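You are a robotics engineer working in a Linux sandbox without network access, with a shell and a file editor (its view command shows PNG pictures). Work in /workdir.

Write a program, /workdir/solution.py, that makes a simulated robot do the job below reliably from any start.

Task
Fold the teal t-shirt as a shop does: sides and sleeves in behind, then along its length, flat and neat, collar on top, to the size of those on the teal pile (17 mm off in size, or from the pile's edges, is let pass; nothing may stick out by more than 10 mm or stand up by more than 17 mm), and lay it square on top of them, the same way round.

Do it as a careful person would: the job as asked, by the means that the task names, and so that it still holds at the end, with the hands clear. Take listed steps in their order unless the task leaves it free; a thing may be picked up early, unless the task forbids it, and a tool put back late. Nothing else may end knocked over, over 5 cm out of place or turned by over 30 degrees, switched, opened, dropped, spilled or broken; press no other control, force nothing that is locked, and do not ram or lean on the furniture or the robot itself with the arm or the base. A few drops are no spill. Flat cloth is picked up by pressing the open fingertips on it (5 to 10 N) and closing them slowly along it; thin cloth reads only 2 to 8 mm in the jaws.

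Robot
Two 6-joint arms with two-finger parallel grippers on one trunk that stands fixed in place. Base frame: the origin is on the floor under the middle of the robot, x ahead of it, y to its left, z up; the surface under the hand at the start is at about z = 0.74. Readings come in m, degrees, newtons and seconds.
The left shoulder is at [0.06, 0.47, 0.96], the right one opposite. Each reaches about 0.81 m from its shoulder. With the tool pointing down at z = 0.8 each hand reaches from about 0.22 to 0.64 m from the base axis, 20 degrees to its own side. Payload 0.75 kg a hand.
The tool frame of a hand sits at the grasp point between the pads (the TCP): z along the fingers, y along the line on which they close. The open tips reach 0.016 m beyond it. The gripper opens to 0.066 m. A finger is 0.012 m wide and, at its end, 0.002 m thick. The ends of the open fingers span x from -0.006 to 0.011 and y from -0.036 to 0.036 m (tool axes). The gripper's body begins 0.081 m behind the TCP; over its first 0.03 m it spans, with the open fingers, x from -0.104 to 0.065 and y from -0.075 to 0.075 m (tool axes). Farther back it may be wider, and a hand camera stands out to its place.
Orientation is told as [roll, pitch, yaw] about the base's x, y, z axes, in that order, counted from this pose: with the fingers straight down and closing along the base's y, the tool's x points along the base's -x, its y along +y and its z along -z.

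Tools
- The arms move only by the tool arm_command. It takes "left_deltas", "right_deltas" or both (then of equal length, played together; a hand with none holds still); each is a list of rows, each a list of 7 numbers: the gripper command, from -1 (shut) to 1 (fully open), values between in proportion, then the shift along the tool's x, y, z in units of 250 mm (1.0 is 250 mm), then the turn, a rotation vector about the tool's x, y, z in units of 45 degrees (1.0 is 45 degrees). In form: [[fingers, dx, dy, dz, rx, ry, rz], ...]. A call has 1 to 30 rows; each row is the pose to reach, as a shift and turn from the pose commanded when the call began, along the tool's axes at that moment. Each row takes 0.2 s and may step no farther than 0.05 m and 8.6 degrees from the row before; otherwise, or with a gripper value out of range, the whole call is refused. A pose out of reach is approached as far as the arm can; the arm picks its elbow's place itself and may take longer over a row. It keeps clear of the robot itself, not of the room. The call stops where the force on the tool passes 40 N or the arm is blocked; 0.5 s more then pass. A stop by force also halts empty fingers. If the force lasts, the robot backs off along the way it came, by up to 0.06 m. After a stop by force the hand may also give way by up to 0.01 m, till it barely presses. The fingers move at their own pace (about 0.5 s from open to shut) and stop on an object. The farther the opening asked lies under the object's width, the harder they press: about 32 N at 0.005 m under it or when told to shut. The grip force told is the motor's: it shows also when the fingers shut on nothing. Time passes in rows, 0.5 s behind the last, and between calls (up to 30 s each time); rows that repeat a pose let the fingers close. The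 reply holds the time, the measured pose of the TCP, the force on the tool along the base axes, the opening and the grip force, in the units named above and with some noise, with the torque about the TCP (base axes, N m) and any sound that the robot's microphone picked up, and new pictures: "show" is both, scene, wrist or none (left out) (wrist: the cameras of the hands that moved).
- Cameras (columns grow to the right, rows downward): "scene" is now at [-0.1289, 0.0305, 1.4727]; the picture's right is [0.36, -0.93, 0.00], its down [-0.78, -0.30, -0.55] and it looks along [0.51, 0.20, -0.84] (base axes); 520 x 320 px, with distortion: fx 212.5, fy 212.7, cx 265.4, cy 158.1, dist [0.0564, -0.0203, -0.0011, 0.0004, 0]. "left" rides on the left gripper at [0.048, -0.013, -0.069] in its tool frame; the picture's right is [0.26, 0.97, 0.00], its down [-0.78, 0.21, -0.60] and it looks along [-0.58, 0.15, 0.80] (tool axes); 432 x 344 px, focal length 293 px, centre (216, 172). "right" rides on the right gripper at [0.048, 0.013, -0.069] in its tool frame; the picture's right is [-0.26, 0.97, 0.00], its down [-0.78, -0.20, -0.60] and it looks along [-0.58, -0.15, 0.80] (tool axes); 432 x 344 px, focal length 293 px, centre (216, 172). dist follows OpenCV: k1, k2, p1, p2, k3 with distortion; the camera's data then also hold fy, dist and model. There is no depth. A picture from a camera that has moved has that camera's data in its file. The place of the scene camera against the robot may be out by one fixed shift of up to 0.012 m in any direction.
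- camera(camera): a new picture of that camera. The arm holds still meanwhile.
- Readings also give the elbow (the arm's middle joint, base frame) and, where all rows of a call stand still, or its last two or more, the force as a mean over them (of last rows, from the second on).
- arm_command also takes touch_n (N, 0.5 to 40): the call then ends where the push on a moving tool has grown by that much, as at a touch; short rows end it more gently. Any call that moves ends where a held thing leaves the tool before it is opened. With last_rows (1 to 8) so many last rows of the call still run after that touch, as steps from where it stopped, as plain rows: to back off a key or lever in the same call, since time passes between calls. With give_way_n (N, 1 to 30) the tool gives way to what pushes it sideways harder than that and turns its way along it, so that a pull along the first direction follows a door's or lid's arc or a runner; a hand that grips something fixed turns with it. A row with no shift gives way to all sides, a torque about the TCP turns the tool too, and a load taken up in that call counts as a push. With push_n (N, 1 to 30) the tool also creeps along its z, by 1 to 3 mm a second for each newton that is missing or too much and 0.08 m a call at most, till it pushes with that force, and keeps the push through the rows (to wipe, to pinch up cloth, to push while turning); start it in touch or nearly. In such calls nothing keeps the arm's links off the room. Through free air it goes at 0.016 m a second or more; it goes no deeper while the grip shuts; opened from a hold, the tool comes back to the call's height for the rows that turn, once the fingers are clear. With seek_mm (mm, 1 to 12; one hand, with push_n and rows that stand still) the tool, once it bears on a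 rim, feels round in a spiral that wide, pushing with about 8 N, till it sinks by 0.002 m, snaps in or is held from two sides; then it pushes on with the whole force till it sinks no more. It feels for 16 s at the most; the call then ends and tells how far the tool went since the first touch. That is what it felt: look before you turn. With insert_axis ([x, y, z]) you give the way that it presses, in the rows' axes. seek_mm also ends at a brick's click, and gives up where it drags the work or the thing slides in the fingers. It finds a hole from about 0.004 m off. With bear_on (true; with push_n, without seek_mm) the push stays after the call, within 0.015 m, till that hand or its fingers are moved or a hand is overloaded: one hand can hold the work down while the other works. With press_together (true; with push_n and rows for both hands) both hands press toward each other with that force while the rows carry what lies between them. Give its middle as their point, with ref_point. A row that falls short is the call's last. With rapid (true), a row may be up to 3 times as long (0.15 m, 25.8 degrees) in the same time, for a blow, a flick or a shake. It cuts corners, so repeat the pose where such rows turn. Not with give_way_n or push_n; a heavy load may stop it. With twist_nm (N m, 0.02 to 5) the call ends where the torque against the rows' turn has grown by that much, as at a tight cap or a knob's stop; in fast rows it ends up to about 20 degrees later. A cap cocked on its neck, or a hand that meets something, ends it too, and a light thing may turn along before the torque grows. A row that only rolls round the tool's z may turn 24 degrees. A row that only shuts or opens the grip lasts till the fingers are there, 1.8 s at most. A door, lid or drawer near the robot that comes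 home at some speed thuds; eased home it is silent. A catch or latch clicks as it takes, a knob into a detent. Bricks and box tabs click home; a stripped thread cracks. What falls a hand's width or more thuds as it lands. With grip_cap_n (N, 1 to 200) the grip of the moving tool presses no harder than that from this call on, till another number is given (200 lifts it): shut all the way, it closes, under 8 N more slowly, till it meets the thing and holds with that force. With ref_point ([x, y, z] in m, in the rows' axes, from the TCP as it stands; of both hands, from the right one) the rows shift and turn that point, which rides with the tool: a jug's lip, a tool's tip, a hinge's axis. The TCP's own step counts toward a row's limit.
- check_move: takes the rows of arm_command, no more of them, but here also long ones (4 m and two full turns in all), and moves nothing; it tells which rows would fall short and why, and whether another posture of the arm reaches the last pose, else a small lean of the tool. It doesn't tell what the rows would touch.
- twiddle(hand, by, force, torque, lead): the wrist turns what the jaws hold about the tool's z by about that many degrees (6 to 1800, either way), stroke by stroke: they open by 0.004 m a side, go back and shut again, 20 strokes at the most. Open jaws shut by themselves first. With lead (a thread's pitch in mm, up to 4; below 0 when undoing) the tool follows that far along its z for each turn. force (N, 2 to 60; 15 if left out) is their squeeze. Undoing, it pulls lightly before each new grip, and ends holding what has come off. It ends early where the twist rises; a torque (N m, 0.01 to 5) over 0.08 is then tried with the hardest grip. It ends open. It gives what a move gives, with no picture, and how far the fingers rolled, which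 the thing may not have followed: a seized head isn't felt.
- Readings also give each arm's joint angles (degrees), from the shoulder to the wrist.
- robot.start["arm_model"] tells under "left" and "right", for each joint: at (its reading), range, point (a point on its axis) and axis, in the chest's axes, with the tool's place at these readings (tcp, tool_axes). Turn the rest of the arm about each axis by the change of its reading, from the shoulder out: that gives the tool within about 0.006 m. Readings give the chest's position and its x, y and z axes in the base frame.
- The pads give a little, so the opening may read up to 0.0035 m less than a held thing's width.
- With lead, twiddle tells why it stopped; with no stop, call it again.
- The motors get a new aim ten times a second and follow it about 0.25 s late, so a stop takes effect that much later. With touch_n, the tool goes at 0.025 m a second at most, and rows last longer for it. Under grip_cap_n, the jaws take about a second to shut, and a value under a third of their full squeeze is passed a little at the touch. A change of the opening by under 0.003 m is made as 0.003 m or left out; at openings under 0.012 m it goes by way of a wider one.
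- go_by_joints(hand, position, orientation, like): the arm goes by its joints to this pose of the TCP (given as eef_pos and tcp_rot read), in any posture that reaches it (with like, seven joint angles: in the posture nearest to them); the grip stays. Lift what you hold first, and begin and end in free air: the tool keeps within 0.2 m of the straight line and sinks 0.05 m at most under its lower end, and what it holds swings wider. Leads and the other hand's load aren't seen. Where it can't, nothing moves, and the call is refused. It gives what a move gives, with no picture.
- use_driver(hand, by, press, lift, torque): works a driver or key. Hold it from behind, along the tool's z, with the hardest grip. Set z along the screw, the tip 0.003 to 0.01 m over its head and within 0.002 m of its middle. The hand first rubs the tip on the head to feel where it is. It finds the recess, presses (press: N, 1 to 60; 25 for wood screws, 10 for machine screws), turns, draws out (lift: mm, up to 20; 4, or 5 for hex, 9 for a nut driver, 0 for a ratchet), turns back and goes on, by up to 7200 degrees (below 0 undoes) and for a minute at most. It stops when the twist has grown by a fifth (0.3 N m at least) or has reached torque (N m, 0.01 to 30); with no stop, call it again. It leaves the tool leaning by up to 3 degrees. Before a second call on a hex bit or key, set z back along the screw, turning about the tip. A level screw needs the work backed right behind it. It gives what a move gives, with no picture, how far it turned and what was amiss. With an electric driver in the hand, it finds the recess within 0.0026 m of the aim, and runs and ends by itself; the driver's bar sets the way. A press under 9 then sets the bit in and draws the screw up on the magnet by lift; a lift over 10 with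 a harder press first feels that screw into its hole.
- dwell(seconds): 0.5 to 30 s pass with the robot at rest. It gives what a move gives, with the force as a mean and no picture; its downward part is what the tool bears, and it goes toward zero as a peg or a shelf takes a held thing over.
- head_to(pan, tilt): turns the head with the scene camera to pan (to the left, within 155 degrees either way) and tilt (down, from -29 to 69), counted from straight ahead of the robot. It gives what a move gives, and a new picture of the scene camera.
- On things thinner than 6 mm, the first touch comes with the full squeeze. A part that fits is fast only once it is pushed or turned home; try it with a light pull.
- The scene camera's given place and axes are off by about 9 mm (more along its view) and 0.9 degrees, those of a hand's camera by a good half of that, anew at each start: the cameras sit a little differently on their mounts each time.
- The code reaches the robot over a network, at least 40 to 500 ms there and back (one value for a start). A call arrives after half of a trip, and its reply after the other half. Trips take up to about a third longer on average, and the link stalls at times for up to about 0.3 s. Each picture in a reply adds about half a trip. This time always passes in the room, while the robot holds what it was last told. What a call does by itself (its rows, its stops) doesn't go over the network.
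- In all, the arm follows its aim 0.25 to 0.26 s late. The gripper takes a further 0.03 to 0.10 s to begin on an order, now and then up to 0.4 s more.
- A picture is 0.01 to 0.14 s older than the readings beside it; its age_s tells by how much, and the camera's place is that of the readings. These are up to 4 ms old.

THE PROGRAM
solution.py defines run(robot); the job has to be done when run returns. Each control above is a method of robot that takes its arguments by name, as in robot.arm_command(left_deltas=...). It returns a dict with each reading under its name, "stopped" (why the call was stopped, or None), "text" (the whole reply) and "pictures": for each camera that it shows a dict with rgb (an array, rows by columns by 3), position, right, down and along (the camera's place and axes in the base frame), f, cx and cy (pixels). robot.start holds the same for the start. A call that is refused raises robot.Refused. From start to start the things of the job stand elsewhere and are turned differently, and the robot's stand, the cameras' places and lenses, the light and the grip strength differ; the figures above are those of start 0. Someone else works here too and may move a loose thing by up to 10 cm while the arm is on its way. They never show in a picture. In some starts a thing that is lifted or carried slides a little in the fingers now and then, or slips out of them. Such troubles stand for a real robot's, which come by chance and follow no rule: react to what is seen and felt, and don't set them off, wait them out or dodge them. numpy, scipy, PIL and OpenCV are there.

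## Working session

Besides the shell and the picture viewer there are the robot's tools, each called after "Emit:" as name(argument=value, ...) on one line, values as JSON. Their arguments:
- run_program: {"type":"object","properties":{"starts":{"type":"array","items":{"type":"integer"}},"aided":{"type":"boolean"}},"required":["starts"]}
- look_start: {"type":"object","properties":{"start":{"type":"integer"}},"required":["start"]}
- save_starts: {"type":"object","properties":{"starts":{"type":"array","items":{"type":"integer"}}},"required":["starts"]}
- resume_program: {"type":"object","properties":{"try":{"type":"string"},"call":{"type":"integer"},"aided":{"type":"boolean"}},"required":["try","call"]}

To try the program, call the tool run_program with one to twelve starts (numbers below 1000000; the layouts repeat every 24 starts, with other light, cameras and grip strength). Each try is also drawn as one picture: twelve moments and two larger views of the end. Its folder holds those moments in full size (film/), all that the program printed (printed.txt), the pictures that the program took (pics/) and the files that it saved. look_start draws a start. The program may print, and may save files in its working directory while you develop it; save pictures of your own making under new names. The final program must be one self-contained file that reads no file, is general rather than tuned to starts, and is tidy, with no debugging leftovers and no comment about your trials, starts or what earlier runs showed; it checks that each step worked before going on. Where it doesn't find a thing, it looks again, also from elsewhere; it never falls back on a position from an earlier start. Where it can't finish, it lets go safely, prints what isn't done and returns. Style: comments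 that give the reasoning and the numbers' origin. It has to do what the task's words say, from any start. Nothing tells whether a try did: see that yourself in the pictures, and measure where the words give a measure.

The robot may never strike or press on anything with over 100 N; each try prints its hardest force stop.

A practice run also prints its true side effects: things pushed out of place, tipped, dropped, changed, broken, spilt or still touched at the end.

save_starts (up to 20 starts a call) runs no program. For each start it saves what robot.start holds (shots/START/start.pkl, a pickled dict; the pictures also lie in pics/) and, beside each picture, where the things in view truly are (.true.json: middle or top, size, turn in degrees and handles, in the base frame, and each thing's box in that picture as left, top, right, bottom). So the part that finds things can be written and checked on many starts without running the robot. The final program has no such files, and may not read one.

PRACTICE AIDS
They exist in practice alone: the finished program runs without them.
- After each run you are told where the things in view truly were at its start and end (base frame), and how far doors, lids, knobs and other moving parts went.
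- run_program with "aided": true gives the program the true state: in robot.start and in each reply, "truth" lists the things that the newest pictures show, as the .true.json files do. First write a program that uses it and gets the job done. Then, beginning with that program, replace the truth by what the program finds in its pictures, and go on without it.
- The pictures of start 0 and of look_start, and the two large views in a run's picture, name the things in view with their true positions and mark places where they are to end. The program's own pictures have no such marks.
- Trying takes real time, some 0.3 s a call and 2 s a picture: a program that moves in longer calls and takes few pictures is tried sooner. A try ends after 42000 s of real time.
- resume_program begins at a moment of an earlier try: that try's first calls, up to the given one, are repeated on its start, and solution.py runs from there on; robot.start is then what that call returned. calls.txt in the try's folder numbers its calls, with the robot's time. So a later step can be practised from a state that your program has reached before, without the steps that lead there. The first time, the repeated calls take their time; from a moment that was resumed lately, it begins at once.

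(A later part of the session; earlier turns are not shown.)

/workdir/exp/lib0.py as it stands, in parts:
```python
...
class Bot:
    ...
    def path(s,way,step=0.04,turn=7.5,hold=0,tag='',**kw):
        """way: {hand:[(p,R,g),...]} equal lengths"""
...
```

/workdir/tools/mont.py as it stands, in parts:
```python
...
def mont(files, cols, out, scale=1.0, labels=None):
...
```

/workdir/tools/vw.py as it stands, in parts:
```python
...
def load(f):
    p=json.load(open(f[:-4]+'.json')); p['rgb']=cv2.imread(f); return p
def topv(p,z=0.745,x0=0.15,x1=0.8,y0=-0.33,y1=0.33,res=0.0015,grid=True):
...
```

```bash
cd /workdir && cat exp/e9.py && echo ------- && cat exp/t2.py && echo ------ && cat exp/t3.py
```

```text
BATCH='e9'
def job(b,robot):
    k=variant()
    wide=(0.0,0.015)[k%2]; shake=(k//2)%2; mode=k%3
    say('variant',k,'wide',wide,'shake',shake,'mode',mode)
    b.head(-4,47)
    if not stage1b(b,robot,0.30,0.08): return
    oc=oc_of(b); u=unit(oc[0]-oc[1]); a=np.array([u[1],-u[0]])
    if abs(np.linalg.norm(oc[0]-oc[1])-0.32)>0.03: return
    n=unit(oc[2]-(oc[1]-0.22*a+0.05*u))
    P={'left':oc[2]-0.012*n,'right':oc[1]+0.007*u-0.014*a}
    R={'left':level('left',P['left'],azim('left',P['left']),lo=14),'right':level('right',P['right'],25)}
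    N={'left':n,'right':-u}
    via={'left':pose('left',[0.30,0.0,0.88],-60,15),'right':pose('right',[0.52,-0.2,0.88],25,15)}
    if not spinch(b,P,R,N,via=via): return
    yC=0.15+wide/2; yH=-0.17-wide/2
    def CH(x,hC,dx=0.0,dh=0.083,lo=0): return {'left':pose('left',[x,yC,0.74+hC],-75,lo),'right':pose('right',[x+dx,yH,0.74+hC-dh],-60,lo)}
    tl,tr=tip_of(b,'left'),tip_of(b,'right')
    b.path(seq({'left':W(tl+0.06*Z,b.rot('left')),'right':W(tr+0.05*Z,b.rot('right'))},
               {'left':pose('left',[0.31,0.03,0.98],-66,25),'right':pose('right',[0.57,-0.12,0.92],0,25)},
               CH(0.46,0.40,0.03,lo=25),CH(0.50,0.52,lo=45)),step=0.045,turn=8.4,tag='hang',show='scene')
    if shake: b.path(seq(*[CH(0.50,h,lo=55) for h in (0.57,0.47,0.57,0.47,0.52)]),step=0.149,turn=25,rapid=True,tag='shake2',show='scene')
    b.path(seq(CH(0.70,0.51,lo=60),CH(0.70,0.47,lo=60)),step=0.04,turn=8.4,tag='out',show='scene')
    b.path(seq(CH(0.46,0.33,0.015,0.08,lo=25),CH(0.215,0.19,0.04,0.072)),step=0.04,turn=8.4,tag='drag',show='both')
    oc=oc_of(b); O,a,u=fit([(0.435,0.1625),(0.095,0.245)],[oc[0],oc[3]]); say('frame',O,a,'span',np.linalg.norm(oc[0]-oc[3]))
    for h,i in (('left',2),('right',1)): say('held',h,np.round(np.array(shirt(b.last)['own_corners'][i])-tip_of(b,h),3))
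    f=0.097
    def S(al,la,z): return P3(O+a*al+u*la,0.74+z)
    aC,aH=0.105,0.42; lC,lH=0.225,0.142
    def pair(c,h_,yl=-90,yr=-80): return {'left':pose('left',S(aC,*c),yl),'right':pose('right',S(aH,*h_),yr)}
    way=seq(pair((-f-0.02,lC-f),(-f-0.005,lH-f+0.005)),pair((-f+0.04,(lC-f)*0.8),(-f+0.015,lH-f)),pair((lC-2*f,0.016),(lH-2*f,0.014)))
    b.path(way,step=0.03,turn=8.4,tag='near',show='both')
    b.path({h:let_go(*b.cmd[h],P3(u*0.012,0))+[PARK[h]] for h in HANDS},step=0.048,turn=8.4,tag='rel1',show='scene')
    oc=oc_of(b); O,a,u=fit([(0.435,0.1625),(0.095,0.245)],[oc[0],oc[3]]); say('frame',O,a,'span',np.linalg.norm(oc[0]-oc[3]))
    n0=np.array(shirt(b.last)['neck'])[:2]
    nC=0.45*a+0.89*u
    P={'left':oc[3]+0.020*unit(0.89*a-0.45*u)-0.007*nC,'right':oc[0]-0.007*u-0.014*a}
    R={'left':pose('left',P3(P['left'],0.736),-105,m=0.0)[1],'right':lean(ori(-90),u,2)}
    if not spinch(b,P,R,{'left':nC,'right':u}): return
    d=np.array(shirt(b.last)['neck'])[:2]-n0; say('shift',d); O=O+u*(d@u)
    (aC,lC),(aH,lH)=[((tip_of(b,h)[:2]-O)@a,(tip_of(b,h)[:2]-O)@u) for h in HANDS]; say('grips',aC,lC,aH,lH)
    way=seq(pair((lC-0.04,0.05),(lH,0.006),yr=-90),pair((2*lH-lC-0.01,0.07),(lH-0.01,0.025),yr=-90),pair((2*f-lC+0.05,0.055),(2*f-lH+0.04,0.042),yr=-90),pair((2*f-lC,0.02),(2*f-lH,0.014),yr=-90))
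    b.path(way,step=0.03,turn=8.4,tag='far',show='both')
    b.path({h:let_go(*b.cmd[h],P3(-u*0.012,0))+[PARK[h]] for h in HANDS},step=0.048,turn=8.4,tag='rel2',show='scene')
    look(b,'right',[0.37,-0.12,1.16],[0.37,0.03,0.74],'v2')
    # slide by pressing
    turn=90; push=(1.5,3,6)[mode]
    c0=O+a*0.22; an0=math.degrees(math.atan2(a[1],a[0])); c1=np.array([0.445,0.0]) if turn==90 else np.array([0.42,-0.04]); an1=-90+turn
    def press(s,z):
        c=c0+(c1-c0)*s; an=an0+(an1-an0)*s; e=np.array([math.cos(math.radians(an)),math.sin(math.radians(an))]); out={}
        for h,al in (('left',-0.12),('right',0.11)):
            p=c+e*al; out[h]=pose(h,P3(p,z),an+(0 if h=='left' else 70),16,-1)
        return out
    b.path(seq(press(0,0.85),press(0,0.754)),step=0.048,turn=8.4,tag='p_down')
    b.path(seq(*[press(0,0.754)]*4,*[press(s,0.754) for s in np.linspace(0,1,7)[1:]]),step=0.02,turn=8.4,push_n=push,tag='slide',show='both')
    b.path({h:[(b.pos(h)+0.07*Z,None),PARK[h]] for h in HANDS},step=0.048,turn=8.4,tag='rel3',show='scene')
    neck=np.array(shirt(b.last)['neck'])[:2]; oc=oc_of(b); a=unit((oc[0]+oc[1])/2-neck); u=np.array([-a[1],a[0]]); O=neck-0.012*a; say('frame',O,a)
    yaw=math.degrees(math.atan2(a[1],a[0]))
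    P={h:O+a*0.024+u*SG[h]*0.075 for h in HANDS}
    R={h:lean(ori(yaw+SG[h]*90),u*SG[h],12) for h in HANDS}
    if not spinch(b,P,R,{h:-a for h in HANDS}): return
    def ends(al,z,lo=15): return {h:pose(h,S(al,SG[h]*0.075,z),yaw+SG[h]*90,lo) for h in HANDS}
    back=0.04 if turn==90 else 0.0
    b.path(seq(ends(0.03,0.08),ends(0.03+back,0.18)),step=0.035,turn=8.4,tag='raise',show='scene')
    oc=oc_of(b); hem=((oc[0]+oc[1])/2-O)@a; say('hem',hem)
    b.path(seq(ends(hem-0.24,0.18),ends(hem-0.12,0.09),ends(hem-0.035,0.03)),step=0.035,turn=8.4,tag='length',show='both')
    b.path({h:let_go(*b.cmd[h],P3(a*0.008,0))+[PARK[h]] for h in HANDS},step=0.048,turn=8.4,tag='rel4',show='scene')
    c=np.array(shirt(b.last)['centre'])
    look(b,'right',[c[0]-0.06,c[1]-0.1,1.05],c,'v3')
-------
START=2; BATCH='t2'
def quad(b): return np.array(shirt(b.last)['corners'])[:,:2]
def pack(b,A):
    c=quad(b); m=c.mean(0); U=np.array([-A[1],A[0]])
    q={(np.sign((p-m)@A),np.sign((p-m)@U)):p for p in c}
    a=unit(q[1,1]+q[1,-1]-q[-1,1]-q[-1,-1])
    return m,a,np.array([-a[1],a[0]]),q
def ang(v): return math.degrees(math.atan2(v[1],v[0]))
#        pre-position   grip          closing  H    steer
TESTS=[((0.26,0.0),  (-0.098,0.0),   180,   0.90, 0),
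       ((0.0,0.225), (-0.01,-0.085), -90,   0.90, 0),
       ((0.25,0.15), (-0.095,-0.085),-140,  0.91, 0)]
def job(b,robot):
    v=variant(); say('variant',v); pre,grip,cl,H,steer=TESTS[v]
    px,py,pyaw=PILES[START]; pc=np.array([px,py]); pa=math.radians(pyaw+90); A=np.array([math.cos(pa),math.sin(pa)]); U=np.array([-A[1],A[0]])
    def tell():
        c=np.array(shirt(b.last)['corners']); say('  TELL',[(x['centre'],x.get('yaw')) for x in things(b.last) if x['name'].startswith('fold') and x['centre'][2]>0.78],np.round(1000*np.c_[(c[:,:2]-pc)@A,(c[:,:2]-pc)@U,c[:,2]-0.802]).astype(int).tolist(),shirt(b.last)['top_z'])
    c,a,u,q=pack(b,np.array([1.,0])); h='right'
    c1=pc+A*pre[0]+U*pre[1]; mid=pc+A*max(pre[0],0)+U*0.3
    def press(p,s,z):
        yaw=ang(a)+(ang(A)-ang(a))*s+35
        return {h:W(P3(p,z),level(h,p,yaw),1)}
    b.path(seq(press(c,0,0.85),press(c,0,0.765)),step=0.048,turn=8.4,tag='p_down')
    b.path(seq(*[press(c,0,0.765)]*4,*[press(c+(mid-c)*s,s,0.765) for s in (0.33,0.66,1)],press(c1,1,0.765)),step=0.035,turn=8.4,push_n=4,tag='slide')
    b.path({h:[(b.pos(h)+0.09*Z,None),([0.33,-0.2,0.95],ori(45,10))]},step=0.048,turn=8.4,tag='up')
    b.head(-35,47)
    c,a,u,q=pack(b,A); tell()
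    g=c+a*grip[0]+u*grip[1]; D=a*math.cos(math.radians(cl))+u*math.sin(math.radians(cl))
    yaw=ang(D)+90
    yaw=(yaw-azim(h,g)+90)%180-90+azim(h,g)
    R=level(h,g,yaw)
    if not spinch(b,{h:g},{h:R},{h:D},0.045,above=0.09): return
    p0=tip_of(b,h); end=pc+A*((p0[:2]-c)@a)+U*((p0[:2]-c)@u); dy=ang(A)-ang(a); e=unit(end-p0[:2]); L=np.linalg.norm(end-p0[:2]); n=np.array([-e[1],e[0]])
    def at(s,z,o=0): return pose(h,P3(p0[:2]+e*s+n*o,z),yaw+dy*s/L)
    b.path({h:[at(0.0,0.79),at(0.01,0.84),at(0.05,H,steer/2),at(L-0.13,H,steer)]},step=0.025,turn=8.4,tag='climb',show='both'); tell()
    b.path({h:[at(L-0.07,H,steer)]},step=0.025,turn=8.4,tag='climb',show='both'); tell()
    b.path({h:[at(L-0.025,0.86),at(L-0.008,0.825)]},step=0.02,turn=8.4,tag='climb',show='both'); tell()
    b.path({h:let_go(*b.cmd[h],g=0.035)+[(P3(end,0.98),None,None),([0.33,-0.2,1.0],ori(45,10),1)]},step=0.048,turn=8.4,tag='off',show='scene')
    b.path({h:[(P3(pc-0.12*A,1.08),ori(ang(A),-8),1)]},step=0.048,turn=8.4,tag='v2',show='wrist'); tell()
------
def job(b,robot):
    h='right'
    def tell(t): say('TELL',t,shirt(b.last)['top_z'],shirt(b.last)['corners'])
    tell('0')
    b.path({h:[pose(h,[0.30,-0.12,0.80],30,35,1)]},step=0.048,turn=8.4,tag='side',show='wrist')
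    for x,y in ((0.43,-0.06),(0.435,0.10),(0.43,0.02),(0.5,0.02),(0.5,-0.06),(0.5,0.1)):
        b.path({h:[pose(h,[x,y,0.82],45,0,1),pose(h,[x,y,0.765],45,0,1)]},step=0.048,turn=8.4,tag='dn')
        b.path({h:[(None,None,None)]*6},push_n=8,tag='press')
        b.path({h:[pose(h,[x,y,0.83],45,0,1)]},step=0.048,turn=8.4,tag='up',show='scene',hold=1); tell((x,y))
    b.path({h:[pose(h,[0.30,-0.12,0.83],30,35,1),pose(h,[0.30,-0.12,0.80],30,35,1)]},step=0.048,turn=8.4,tag='side',show='wrist'); tell('end')
```

```bash
cd /workdir && cat tools/pics.py tools/vw.py tools/top.py tools/mont.py tools/miss.py
```

```text
# pics.py out cols scale run cam tagregex[:k] [starts]   -> montage of pictures in log.pkl; cam 'top' = rectified scene
import sys,pickle,re,glob,os,cv2,numpy as np
sys.path.insert(0,'/workdir/tools')
from mont import mont
from vw import topv
out,cols,scale,run=sys.argv[1],int(sys.argv[2]),float(sys.argv[3]),sys.argv[4]
specs=sys.argv[5].split(',')
ds=sorted(glob.glob(f'/workdir/runs/{run}_start*'),key=lambda d:int(d.split('start')[-1]))
if len(sys.argv)>6: ds=[f'/workdir/runs/{run}_start{s}' for s in sys.argv[6].split(',')]
box=list(map(float,os.environ.get('BOX','0.18,0.72,-0.29,0.29').split(',')))
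crop=os.environ.get('CROP')
ims=[];labs=[]
for d in ds:
    try: L=pickle.load(open(d+'/log.pkl','rb'))
    except Exception as e: continue
    v=open(d+'/log.txt').readline().split()[1:2]
    for sp in specs:
        cam,tag,*k=sp.split(':')
        c={'top':'scene','s':'scene','l':'left','r':'right','tl':'left','tr':'right'}[cam]
        hits=[(t,r['pictures'][c]) for t,r,_ in L if re.search(tag,t) and c in (r.get('pictures') or {})]
        if k:
            try: hits=[hits[int(k[0])]]
            except IndexError: hits=[]
        if not hits and len(specs)>1 and ims: ims.append(np.zeros_like(ims[-1])); labs.append('')
        for t,p in hits:
            p=dict(p); p['rgb']=np.ascontiguousarray(p['rgb'][...,::-1])
            if cam[0]=='t': im=topv(p,float(os.environ.get('Z',0.745)),*box,res=0.002/scale)
            else:
                im=p['rgb']
                if crop: x0,y0,x1,y1=map(int,crop.split(',')); im=im[y0:y1,x0:x1]
                im=cv2.resize(im,None,fx=scale,fy=scale,interpolation=cv2.INTER_AREA if scale<1 else cv2.INTER_CUBIC)
            ims.append(im); labs.append(f"s{d.split('start')[-1]} v{''.join(v)} {t}")
mont(ims,cols,out,1.0,labs)
import sys,json,cv2,numpy as np,re
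sys.path.insert(0,'/workdir/tools')
from mont import mont
from top import project
def load(f):
    p=json.load(open(f[:-4]+'.json')); p['rgb']=cv2.imread(f); return p
def topv(p,z=0.745,x0=0.15,x1=0.8,y0=-0.33,y1=0.33,res=0.0015,grid=True):
    xs=np.arange(x1,x0,-res); ys=np.arange(y1,y0,-res)
    X,Y=np.meshgrid(xs,ys,indexing='ij')
    uv=project(p,np.stack([X,Y,np.full_like(X,z)],-1)).astype(np.float32)
    t=cv2.remap(p['rgb'],uv[...,0],uv[...,1],cv2.INTER_CUBIC)
    if grid:
        for x in np.arange(0.1,1,0.1):
            for y in np.arange(-0.8,0.5,0.1):
                cv2.drawMarker(t,(int((y1-y)/res),int((x1-x)/res)),(255,255,255) if abs(y)>0.01 else (0,0,255),cv2.MARKER_CROSS,5)
    return t
def lab(f): return re.sub(r'.*start(\d+).*/(\d+)_(.).*',r's\1 \2\3',f)
if __name__=='__main__':
    # vw.py out cols res files  (env BOX=x0,x1,y0,y1 Z=)
    import os
    box=list(map(float,os.environ.get('BOX','0.15,0.8,-0.33,0.33').split(',')))
    fs=sys.argv[4:]
    mont([topv(load(f),float(os.environ.get('Z',0.745)),*box,res=float(sys.argv[3])) for f in fs],int(sys.argv[2]),sys.argv[1],1.0,[lab(f) for f in fs])
import pickle, numpy as np, cv2, sys
sys.path.insert(0,'tools')
from mont import mont
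def project(p,P):
    d=P-np.array(p['position']); x=d@np.array(p['right']); y=d@np.array(p['down']); z=d@np.array(p['along'])
    x=x/z;y=y/z
    if 'dist' in p:
        k1,k2,p1,p2,k3=p['dist']; r2=x*x+y*y; f=1+k1*r2+k2*r2*r2+k3*r2**3
        x,y=x*f+2*p1*x*y+p2*(r2+2*x*x), y*f+p1*(r2+2*y*y)+2*p2*x*y
    return np.stack([x*p['f']+p['cx'], y*p.get('fy',p['f'])+p['cy']],-1)
def top(p,z=0.74,x0=0.0,x1=1.1,y0=-1.05,y1=0.65,res=0.004):
    xs=np.arange(x1,x0,-res); ys=np.arange(y1,y0,-res)
    X,Y=np.meshgrid(xs,ys,indexing='ij')
    uv=project(p,np.stack([X,Y,np.full_like(X,z)],-1)).astype(np.float32)
    return cv2.remap(p['rgb'],uv[...,0],uv[...,1],cv2.INTER_CUBIC)
if __name__=='__main__':
    ims=[]
    for i in range(20):
        s=pickle.load(open(f'shots/{i}/start.pkl','rb')); s.update(s['pictures'])
        t=top(s['scene'])[...,::-1].copy()
        for x in np.arange(0.2,1.1,0.2): cv2.line(t,(0,int((1.1-x)/.004)),(t.shape[1],int((1.1-x)/.004)),(255,255,255),1)
        for y in np.arange(-0.8,0.6,0.4): cv2.line(t,(int((.65-y)/.004),0),(int((.65-y)/.004),t.shape[0]),(255,255,255),1)
        ims.append(t); print(i,s['scene']['position'],s['scene']['f'],s['left']['f'],s['right']['f'],s['left']['rgb'].shape,s['scene']['rgb'].shape,s['head pan, tilt'],s['chest position'])
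    mont(ims,4,'v/m.png')
import sys, cv2, numpy as np
def mont(files, cols, out, scale=1.0, labels=None):
    ims=[]
    for i,f in enumerate(files):
        im=cv2.imread(f) if isinstance(f,str) else f
        if scale!=1: im=cv2.resize(im,None,fx=scale,fy=scale,interpolation=cv2.INTER_AREA if scale<1 else cv2.INTER_CUBIC)
        im=im.copy()
        lab=labels[i] if labels else (f[-28:] if isinstance(f,str) else str(i))
        cv2.putText(im,lab,(3,13),cv2.FONT_HERSHEY_SIMPLEX,0.42,(0,0,0),3);cv2.putText(im,lab,(3,13),cv2.FONT_HERSHEY_SIMPLEX,0.42,(0,255,255),1)
        ims.append(im)
    h=max(i.shape[0] for i in ims);w=max(i.shape[1] for i in ims)
    rows=(len(ims)+cols-1)//cols
    M=np.zeros((rows*h,cols*w,3),np.uint8)
    for k,im in enumerate(ims):
        r,c=divmod(k,cols);M[r*h:r*h+im.shape[0],c*w:c*w+im.shape[1]]=im
    cv2.imwrite(out,M)
if __name__=='__main__':
    mont(sys.argv[4:],int(sys.argv[2]),sys.argv[1],float(sys.argv[3]))
import sys,pickle,glob,cv2,numpy as np
sys.path.insert(0,'/workdir/tools')
from mont import mont
ims=[];labs=[]
for d in sorted(glob.glob(f'/workdir/runs/{sys.argv[1]}_start*'),key=lambda d:int(d.split('start')[-1])):
    try: L=pickle.load(open(d+'/log.pkl','rb'))
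    except: continue
    n=0
    for i,(t,r,c) in enumerate(L):
        if t.startswith('pinch'):
            n+=1
            for h in ('left','right'):
                if (h in t or 'both' in t) and r[h+'_finger_gap']<0.001 and h in r['pictures'] and h in L[i-1][1]['pictures']:
                    a=L[i-1][1]['pictures'][h]['rgb'][20:230,60:380,::-1]; b=r['pictures'][h]['rgb'][20:230,140:300,::-1]
                    ims.append(np.hstack([a,b])); labs.append(f"s{d.split('start')[-1]} p{n} {h} z{r[h+'_eef_pos'][2]} Fz{r[h+'_contact_force'][2]} dt{r['time_s']-L[i-1][1]['time_s']:.1f} tilt{r[h+'_tcp_rot'][1]}")
mont(ims[:16],4,'v/m.png',1.0,labs)
```

```bash
cd /workdir && ls runs/011_start2 && head -c 6000 runs/011_start2/log.txt && cat runs/011_start2/calls.txt | head -60 && BOX=0.18,0.8,-0.36,0.4 python tools/pics.py v/a.png 6 0.8 011 'top:^park:0,top:^drag,top:^rel1,top:^rel2,top:^rel3,top:^rel4' 0,2,3,4
```

```text
calls.txt
film
film.png
log.pkl
log.txt
pics
printed.txt
solution.py
variant 2 wide 0.0 shake 1 mode 2
[1] head t=1.2 real=1 stop=None []
     shirt [[0.321, -0.022, 0.742], [0.363, -0.104, 0.742], [0.397, -0.125, 0.741], [0.329, 0.045, 0.741]] [0.487, -0.034, 0.742] 0.2 0.813
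[2] down both t=3.9 real=13 stop=None []
     left [0.2958, 0.0286, 0.7784] [0.1, -14.6, -62.0] err [ 1. -2.  6.] F [1.3, -0.1, 0.0] gap 0.0559 0.1
     right [0.3867, -0.129, 0.7774] [0.0, -14.4, 46.4] err [4. 1. 5.] F [0.1, 1.6, 0.8] gap 0.0559 0.2
     shirt [[0.321, -0.022, 0.742], [0.364, -0.102, 0.741], [0.397, -0.125, 0.741], [0.329, 0.045, 0.741]] [0.487, -0.034, 0.742] 0.2 0.812
[3] pinch both t=7.4 real=73 stop=None []
     left [0.2973, 0.0253, 0.76] [0.0, -14.9, -62.1] err [  2.  -5. -12.] F [-1.0, 2.2, 5.7] gap 0.0015 33.1
     right [0.3876, -0.1284, 0.7582] [-0.1, -14.2, 46.4] err [  5.   1. -14.] F [-2.4, -2.5, 5.6] gap 0.0018 33.0
     shirt [[0.32, -0.022, 0.742], [0.364, -0.102, 0.741], [0.398, -0.125, 0.741], [0.329, 0.045, 0.741]] [0.487, -0.034, 0.742] 0.2 0.811
[4] lift both t=10.5 real=118 stop=None []
     left [0.4549, 0.222, 1.1596] [-0.9, -49.0, -49.3] err [  5.  -3. -10.] F [2.3, -1.2, 0.6] gap 0.0015 32.9
     right [0.4547, -0.2226, 1.1606] [0.4, -49.3, 49.9] err [ 5.  2. -9.] F [2.2, 1.0, 0.4] gap 0.0018 33.6
     shirt [[0.457, 0.188, 0.87], [0.472, -0.116, 0.858], [0.466, -0.217, 1.132], [0.465, 0.239, 1.056]] [0.478, -0.013, 1.001] 0.16 1.168
[5] shake both t=12.6 real=141 stop=None []
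     left [0.451, 0.2216, 1.1546] [-1.6, -48.2, -48.9] err [  1.  -3. -15.] F [0.4, -0.7, -1.5] gap 0.0015 33.0
     right [0.4515, -0.225, 1.1535] [1.4, -48.3, 49.4] err [  2.   0. -16.] F [-0.2, 1.0, -1.9] gap 0.0018 32.8
     shirt [[0.446, 0.188, 0.866], [0.437, -0.12, 0.851], [0.462, -0.219, 1.124], [0.456, 0.238, 1.051]] [0.471, -0.014, 0.995] 0.18 1.16
[6] lay both t=16.2 real=174 stop=None []
     left [0.3048, 0.2995, 0.7739] [0.0, -15.4, -50.0] err [ 5. -3.  2.] F [0.0, -0.2, 1.0] gap 0.0015 33.5
     right [0.3063, -0.1381, 0.7728] [-0.1, -15.6, 50.5] err [6. 4. 1.] F [-0.2, 1.1, 1.2] gap 0.0016 33.2
     shirt [[0.583, 0.285, 0.742], [0.605, -0.036, 0.743], [0.316, -0.143, 0.754], [0.388, 0.326, 0.751]] [0.461, 0.076, 0.747] 0.67 0.773
[7] park both t=18.7 real=187 stop=None []
     left [0.3261, 0.3595, 0.9199] [-0.8, -8.8, -35.1] err [ -4.  -1. -10.] F [-0.6, -0.1, -0.5] gap 0.0355 0.1
     right [0.3304, -0.3582, 0.9241] [0.2, -9.7, 35.3] err [ 0.  2. -6.] F [1.5, 0.5, -0.8] gap 0.0347 0.0
     shirt [[0.582, 0.285, 0.742], [0.604, -0.036, 0.743], [0.337, -0.146, 0.747], [0.392, 0.327, 0.751]] [0.461, 0.077, 0.746] 0.68 0.765
[8] hover both t=22.1 real=191 stop=None []
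     left [0.3389, -0.1194, 0.7791] [0.0, -22.3, -64.3] err [ 3.  6. -9.] F [-2.0, 4.3, 1.7] gap 0.0385 0.1
     right [0.5751, -0.0365, 0.7763] [-0.4, -32.7, 25.2] err [ -2.  -1. -10.] F [-2.5, -2.1, 1.1] gap 0.0406 0.2
     shirt [[0.582, 0.285, 0.742], [0.604, -0.036, 0.743], [0.337, -0.146, 0.747], [0.392, 0.327, 0.751]] [0.461, 0.077, 0.746] 0.68 0.765
[9] down both t=23.0 real=200 stop=None []
     left [0.3389, -0.1238, 0.7581] [-0.1, -22.6, -64.6] err [ 5.  7. -8.] F [-1.5, 4.0, 0.8] gap 0.0385 0.0
     right [0.5782, -0.0342, 0.7587] [-0.4, -33.5, 25.5] err [-1.  1. -5.] F [-3.3, -2.6, 3.8] gap 0.0406 0.1
     shirt [[0.582, 0.285, 0.742], [0.605, -0.034, 0.743], [0.337, -0.148, 0.746], [0.392, 0.327, 0.751]] [0.462, 0.077, 0.746] 0.69 0.765
[10] pinch both t=26.8 real=239 stop=None []
     left [0.3419, -0.135, 0.7566] [0.0, -24.2, -65.0] err [ 7. -4. -9.] F [-2.5, 5.3, 6.5] gap 0.003 33.1
     right [0.5846, -0.0285, 0.7587] [-0.1, -34.2, 25.3] err [ 5.  6. -5.] F [-4.5, -3.3, 6.3] gap 0.0025 32.3
     shirt [[0.586, 0.279, 0.742], [0.603, -0.034, 0.747], [0.34, -0.153, 0.758], [0.397, 0.317, 0.751]] [0.469, 0.064, 0.746] 0.69 0.765
[11] hang both t=31.3 real=288 stop=None []
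     left [0.4868, 0.149, 1.2575] [31.8, -33.8, -85.2] err [ -4.  -8. -13.] F [-2.2, 0.7, -4.1] gap 0.003 33.2
     right [0.4889, -0.1726, 1.1653] [42.4, 3.1, -58.1] err [ -2.   4. -23.] F [-0.3, 1.3, -0.8] gap 0.0025 33.2
     shirt [[0.494, -0.142, 0.857], [0.493, -0.172, 1.142], [0.488, 0.135, 1.263], [0.484, 0.07, 0.8]] [0.548, 0.161, 1.018] 0.13 1.263
[12] shake2 both t=33.5 real=312 stop=None []
     left [0.4892, 0.1507, 1.2541] [40.1, -39.0, -89.7] err [ -0.  -7. -15.] F [-2.7, -0.2, -2.4] gap 0.003 33.3
     right [0.4897, -0.1785, 1.1607] [53.2, 3.6, -57.8] err [  1.  -1. -25.] F [0.0, 1.6, -1.5] gap 0.0025 33.2
     shirt [[0.488, -0.15, 0.86], [0.498, -0.176, 1.139], [0.49, 0.137, 1.261], [0.492, 0.059, 0.799]] [0.543, 0.166, 1.016] 0.13 1.261
[13] out both t=35.5 real=336 stop=None []
     left [0.6838, 0.1473, 1.1972] [67.2, -39.6, -102.1] err [ -2. -10. -17.] F [-1.7, -0.2, -1.8] gap 0.003 32.9
     right [0.6846, -0.1718, 1.1267] [59.4, -3.6, -61.7] err [-3.  4. -8.] F [1.4, 1.1, 1.0] gap 0.0025 33.0
     shirt [[0.686, -0.178, 0.825], [0.696, -0.173, 1.107], [0.681, 0.133, 1.207], [0.707, 0.085, 0.742]] [0.749, 0.164, 0.966] 0.13 1.207
[14] drag both t=39.0 real=381 stop=None []
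     left [0.2171, 0.1495, 0.9402] [0.3, 0.1, -75.2] err [ 2. -1. -6.] F [-0.6, -1.5, 0.1] gap 0.003 32.7
     right [0.2604, -0.1712, 0.8735] [1.0, 0.1, -59.7] err [ 5. -1. -0.] F [0.2, 0.2, 0.8] gap 0.0025 33.0
     shirt [[0.469, -0.174, 0.742], [0.249, -0.177, 0.85], [0.217, 0.133, 0.934], [0.555, 0.149, 0.742]] [0.304, 0.21, 0.742] 0.7 0.94
frame [0.3141748  0.25695176] [-0.02216878 -0.99975424] span 0.3342528982671653
held left [-0.    -0.017  0.01 ]
held right [-0.012 -0.006 -0.008]
[15] near both t=42.0 real=417 stop=None []
     left [0.335, 0.1526, 0.7694] [-0.4, 0.4, -90.0] err [-8.  1. -3.] F [-2.3, 0.7, 1.9] gap 0.0029 32.8
     right [0.2506, -0.1645, 0.7672] [0.0, -0.2, -79.8] err [-2. -3. -3.] F [-1.3, -0.7, 2.4] gap 0.0025 33.4
     shirt [[0.469, -0.175, 0.742], [0.236, -0.165, 0.753], [0.332, 0.136, 0.763], [0.553, 0.15, 0.742]] [0.309, 0.216, 0.742] 0.69 0.783
[16] rel1 both t=46.6 real=447 st1 1.2 s head_to
2 3.9 s arm_command
3 7.4 s arm_command
4 10.5 s arm_command
5 12.6 s arm_command
6 16.2 s arm_command
7 18.7 s arm_command
8 22.1 s arm_command
9 23.0 s arm_command
10 26.8 s arm_command
11 31.3 s arm_command
12 33.5 s arm_command
13 35.5 s arm_command
14 39.0 s arm_command
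15 42.0 s arm_command
16 46.6 s arm_command
17 50.5 s arm_command
18 51.6 s arm_command
19 54.7 s arm_command
20 57.9 s arm_command
21 62.8 s arm_command
22 65.2 s arm_command
23 69.0 s arm_command
24 73.8 s arm_command
25 77.0 s arm_command
26 81.1 s arm_command
27 82.1 s arm_command
28 85.6 s arm_command
29 86.8 s arm_command
30 87.6 s arm_command
31 90.5 s arm_command
32 93.0 s arm_command
33 95.6 s arm_command
34 100.6 s arm_command
35 103.2 s arm_command
```

View /workdir/v/a.png

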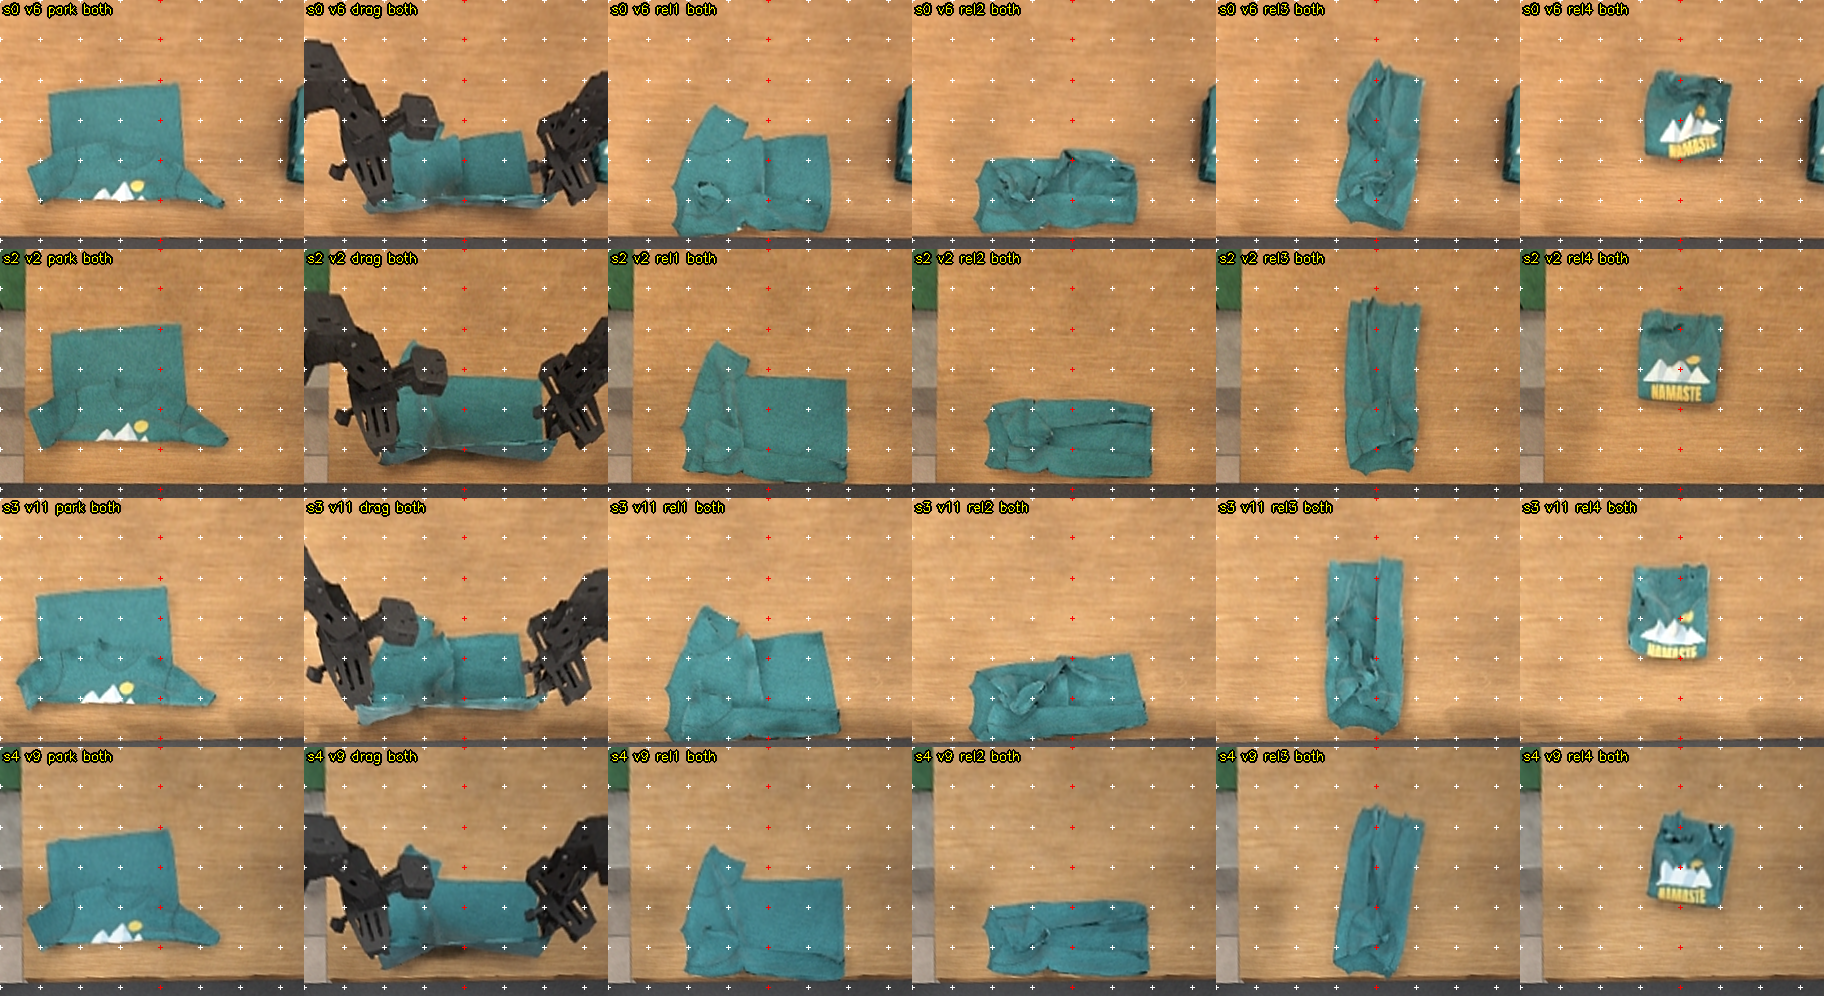

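View /workdir/start0/pics/000_scene.png

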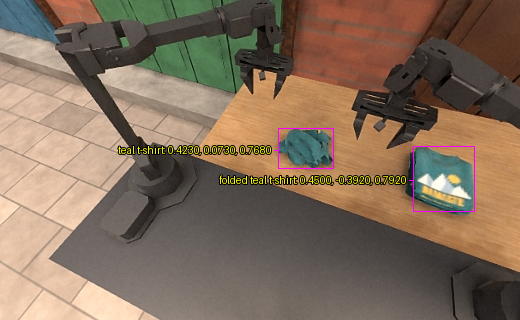

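```bash
cd /workdir && python tools/pics.py v/a.png 4 1.0 011 'l:^down:0,r:^down:0,l:^hover:0,r:^hover:0' 0,2,4 && python - <<'E'
import pickle,numpy as np,json,sys,cv2
sys.path.insert(0,'tools')
from vw import topv
from mont import mont
ims=[];labs=[]
for i in range(20):
    s=pickle.load(open(f'shots/{i}/start.pkl','rb')); p=dict(s['pictures']['scene']); p['rgb']=np.ascontiguousarray(p['rgb'][...,::-1])
    t=json.load(open(f'shots/{i}/pics/000_scene.true.json'))['things'][0]; c=t['centre']
    im=topv(p,0.745,c[0]-0.15,c[0]+0.2,c[1]-0.17,c[1]+0.17,res=0.00125,grid=False)
    for q in t['corners']: cv2.circle(im,(int((c[1]+0.17-q[1])/0.00125),int((c[0]+0.2-q[0])/0.00125)),3,(0,0,255),1)
    ims.append(im); labs.append(f"{i} f{p['f']:.0f} {s['pictures']['left']['f']:.0f}")
mont(ims,7,'v/b.png',1.0,labs)
E
```

```text
(no output)
```

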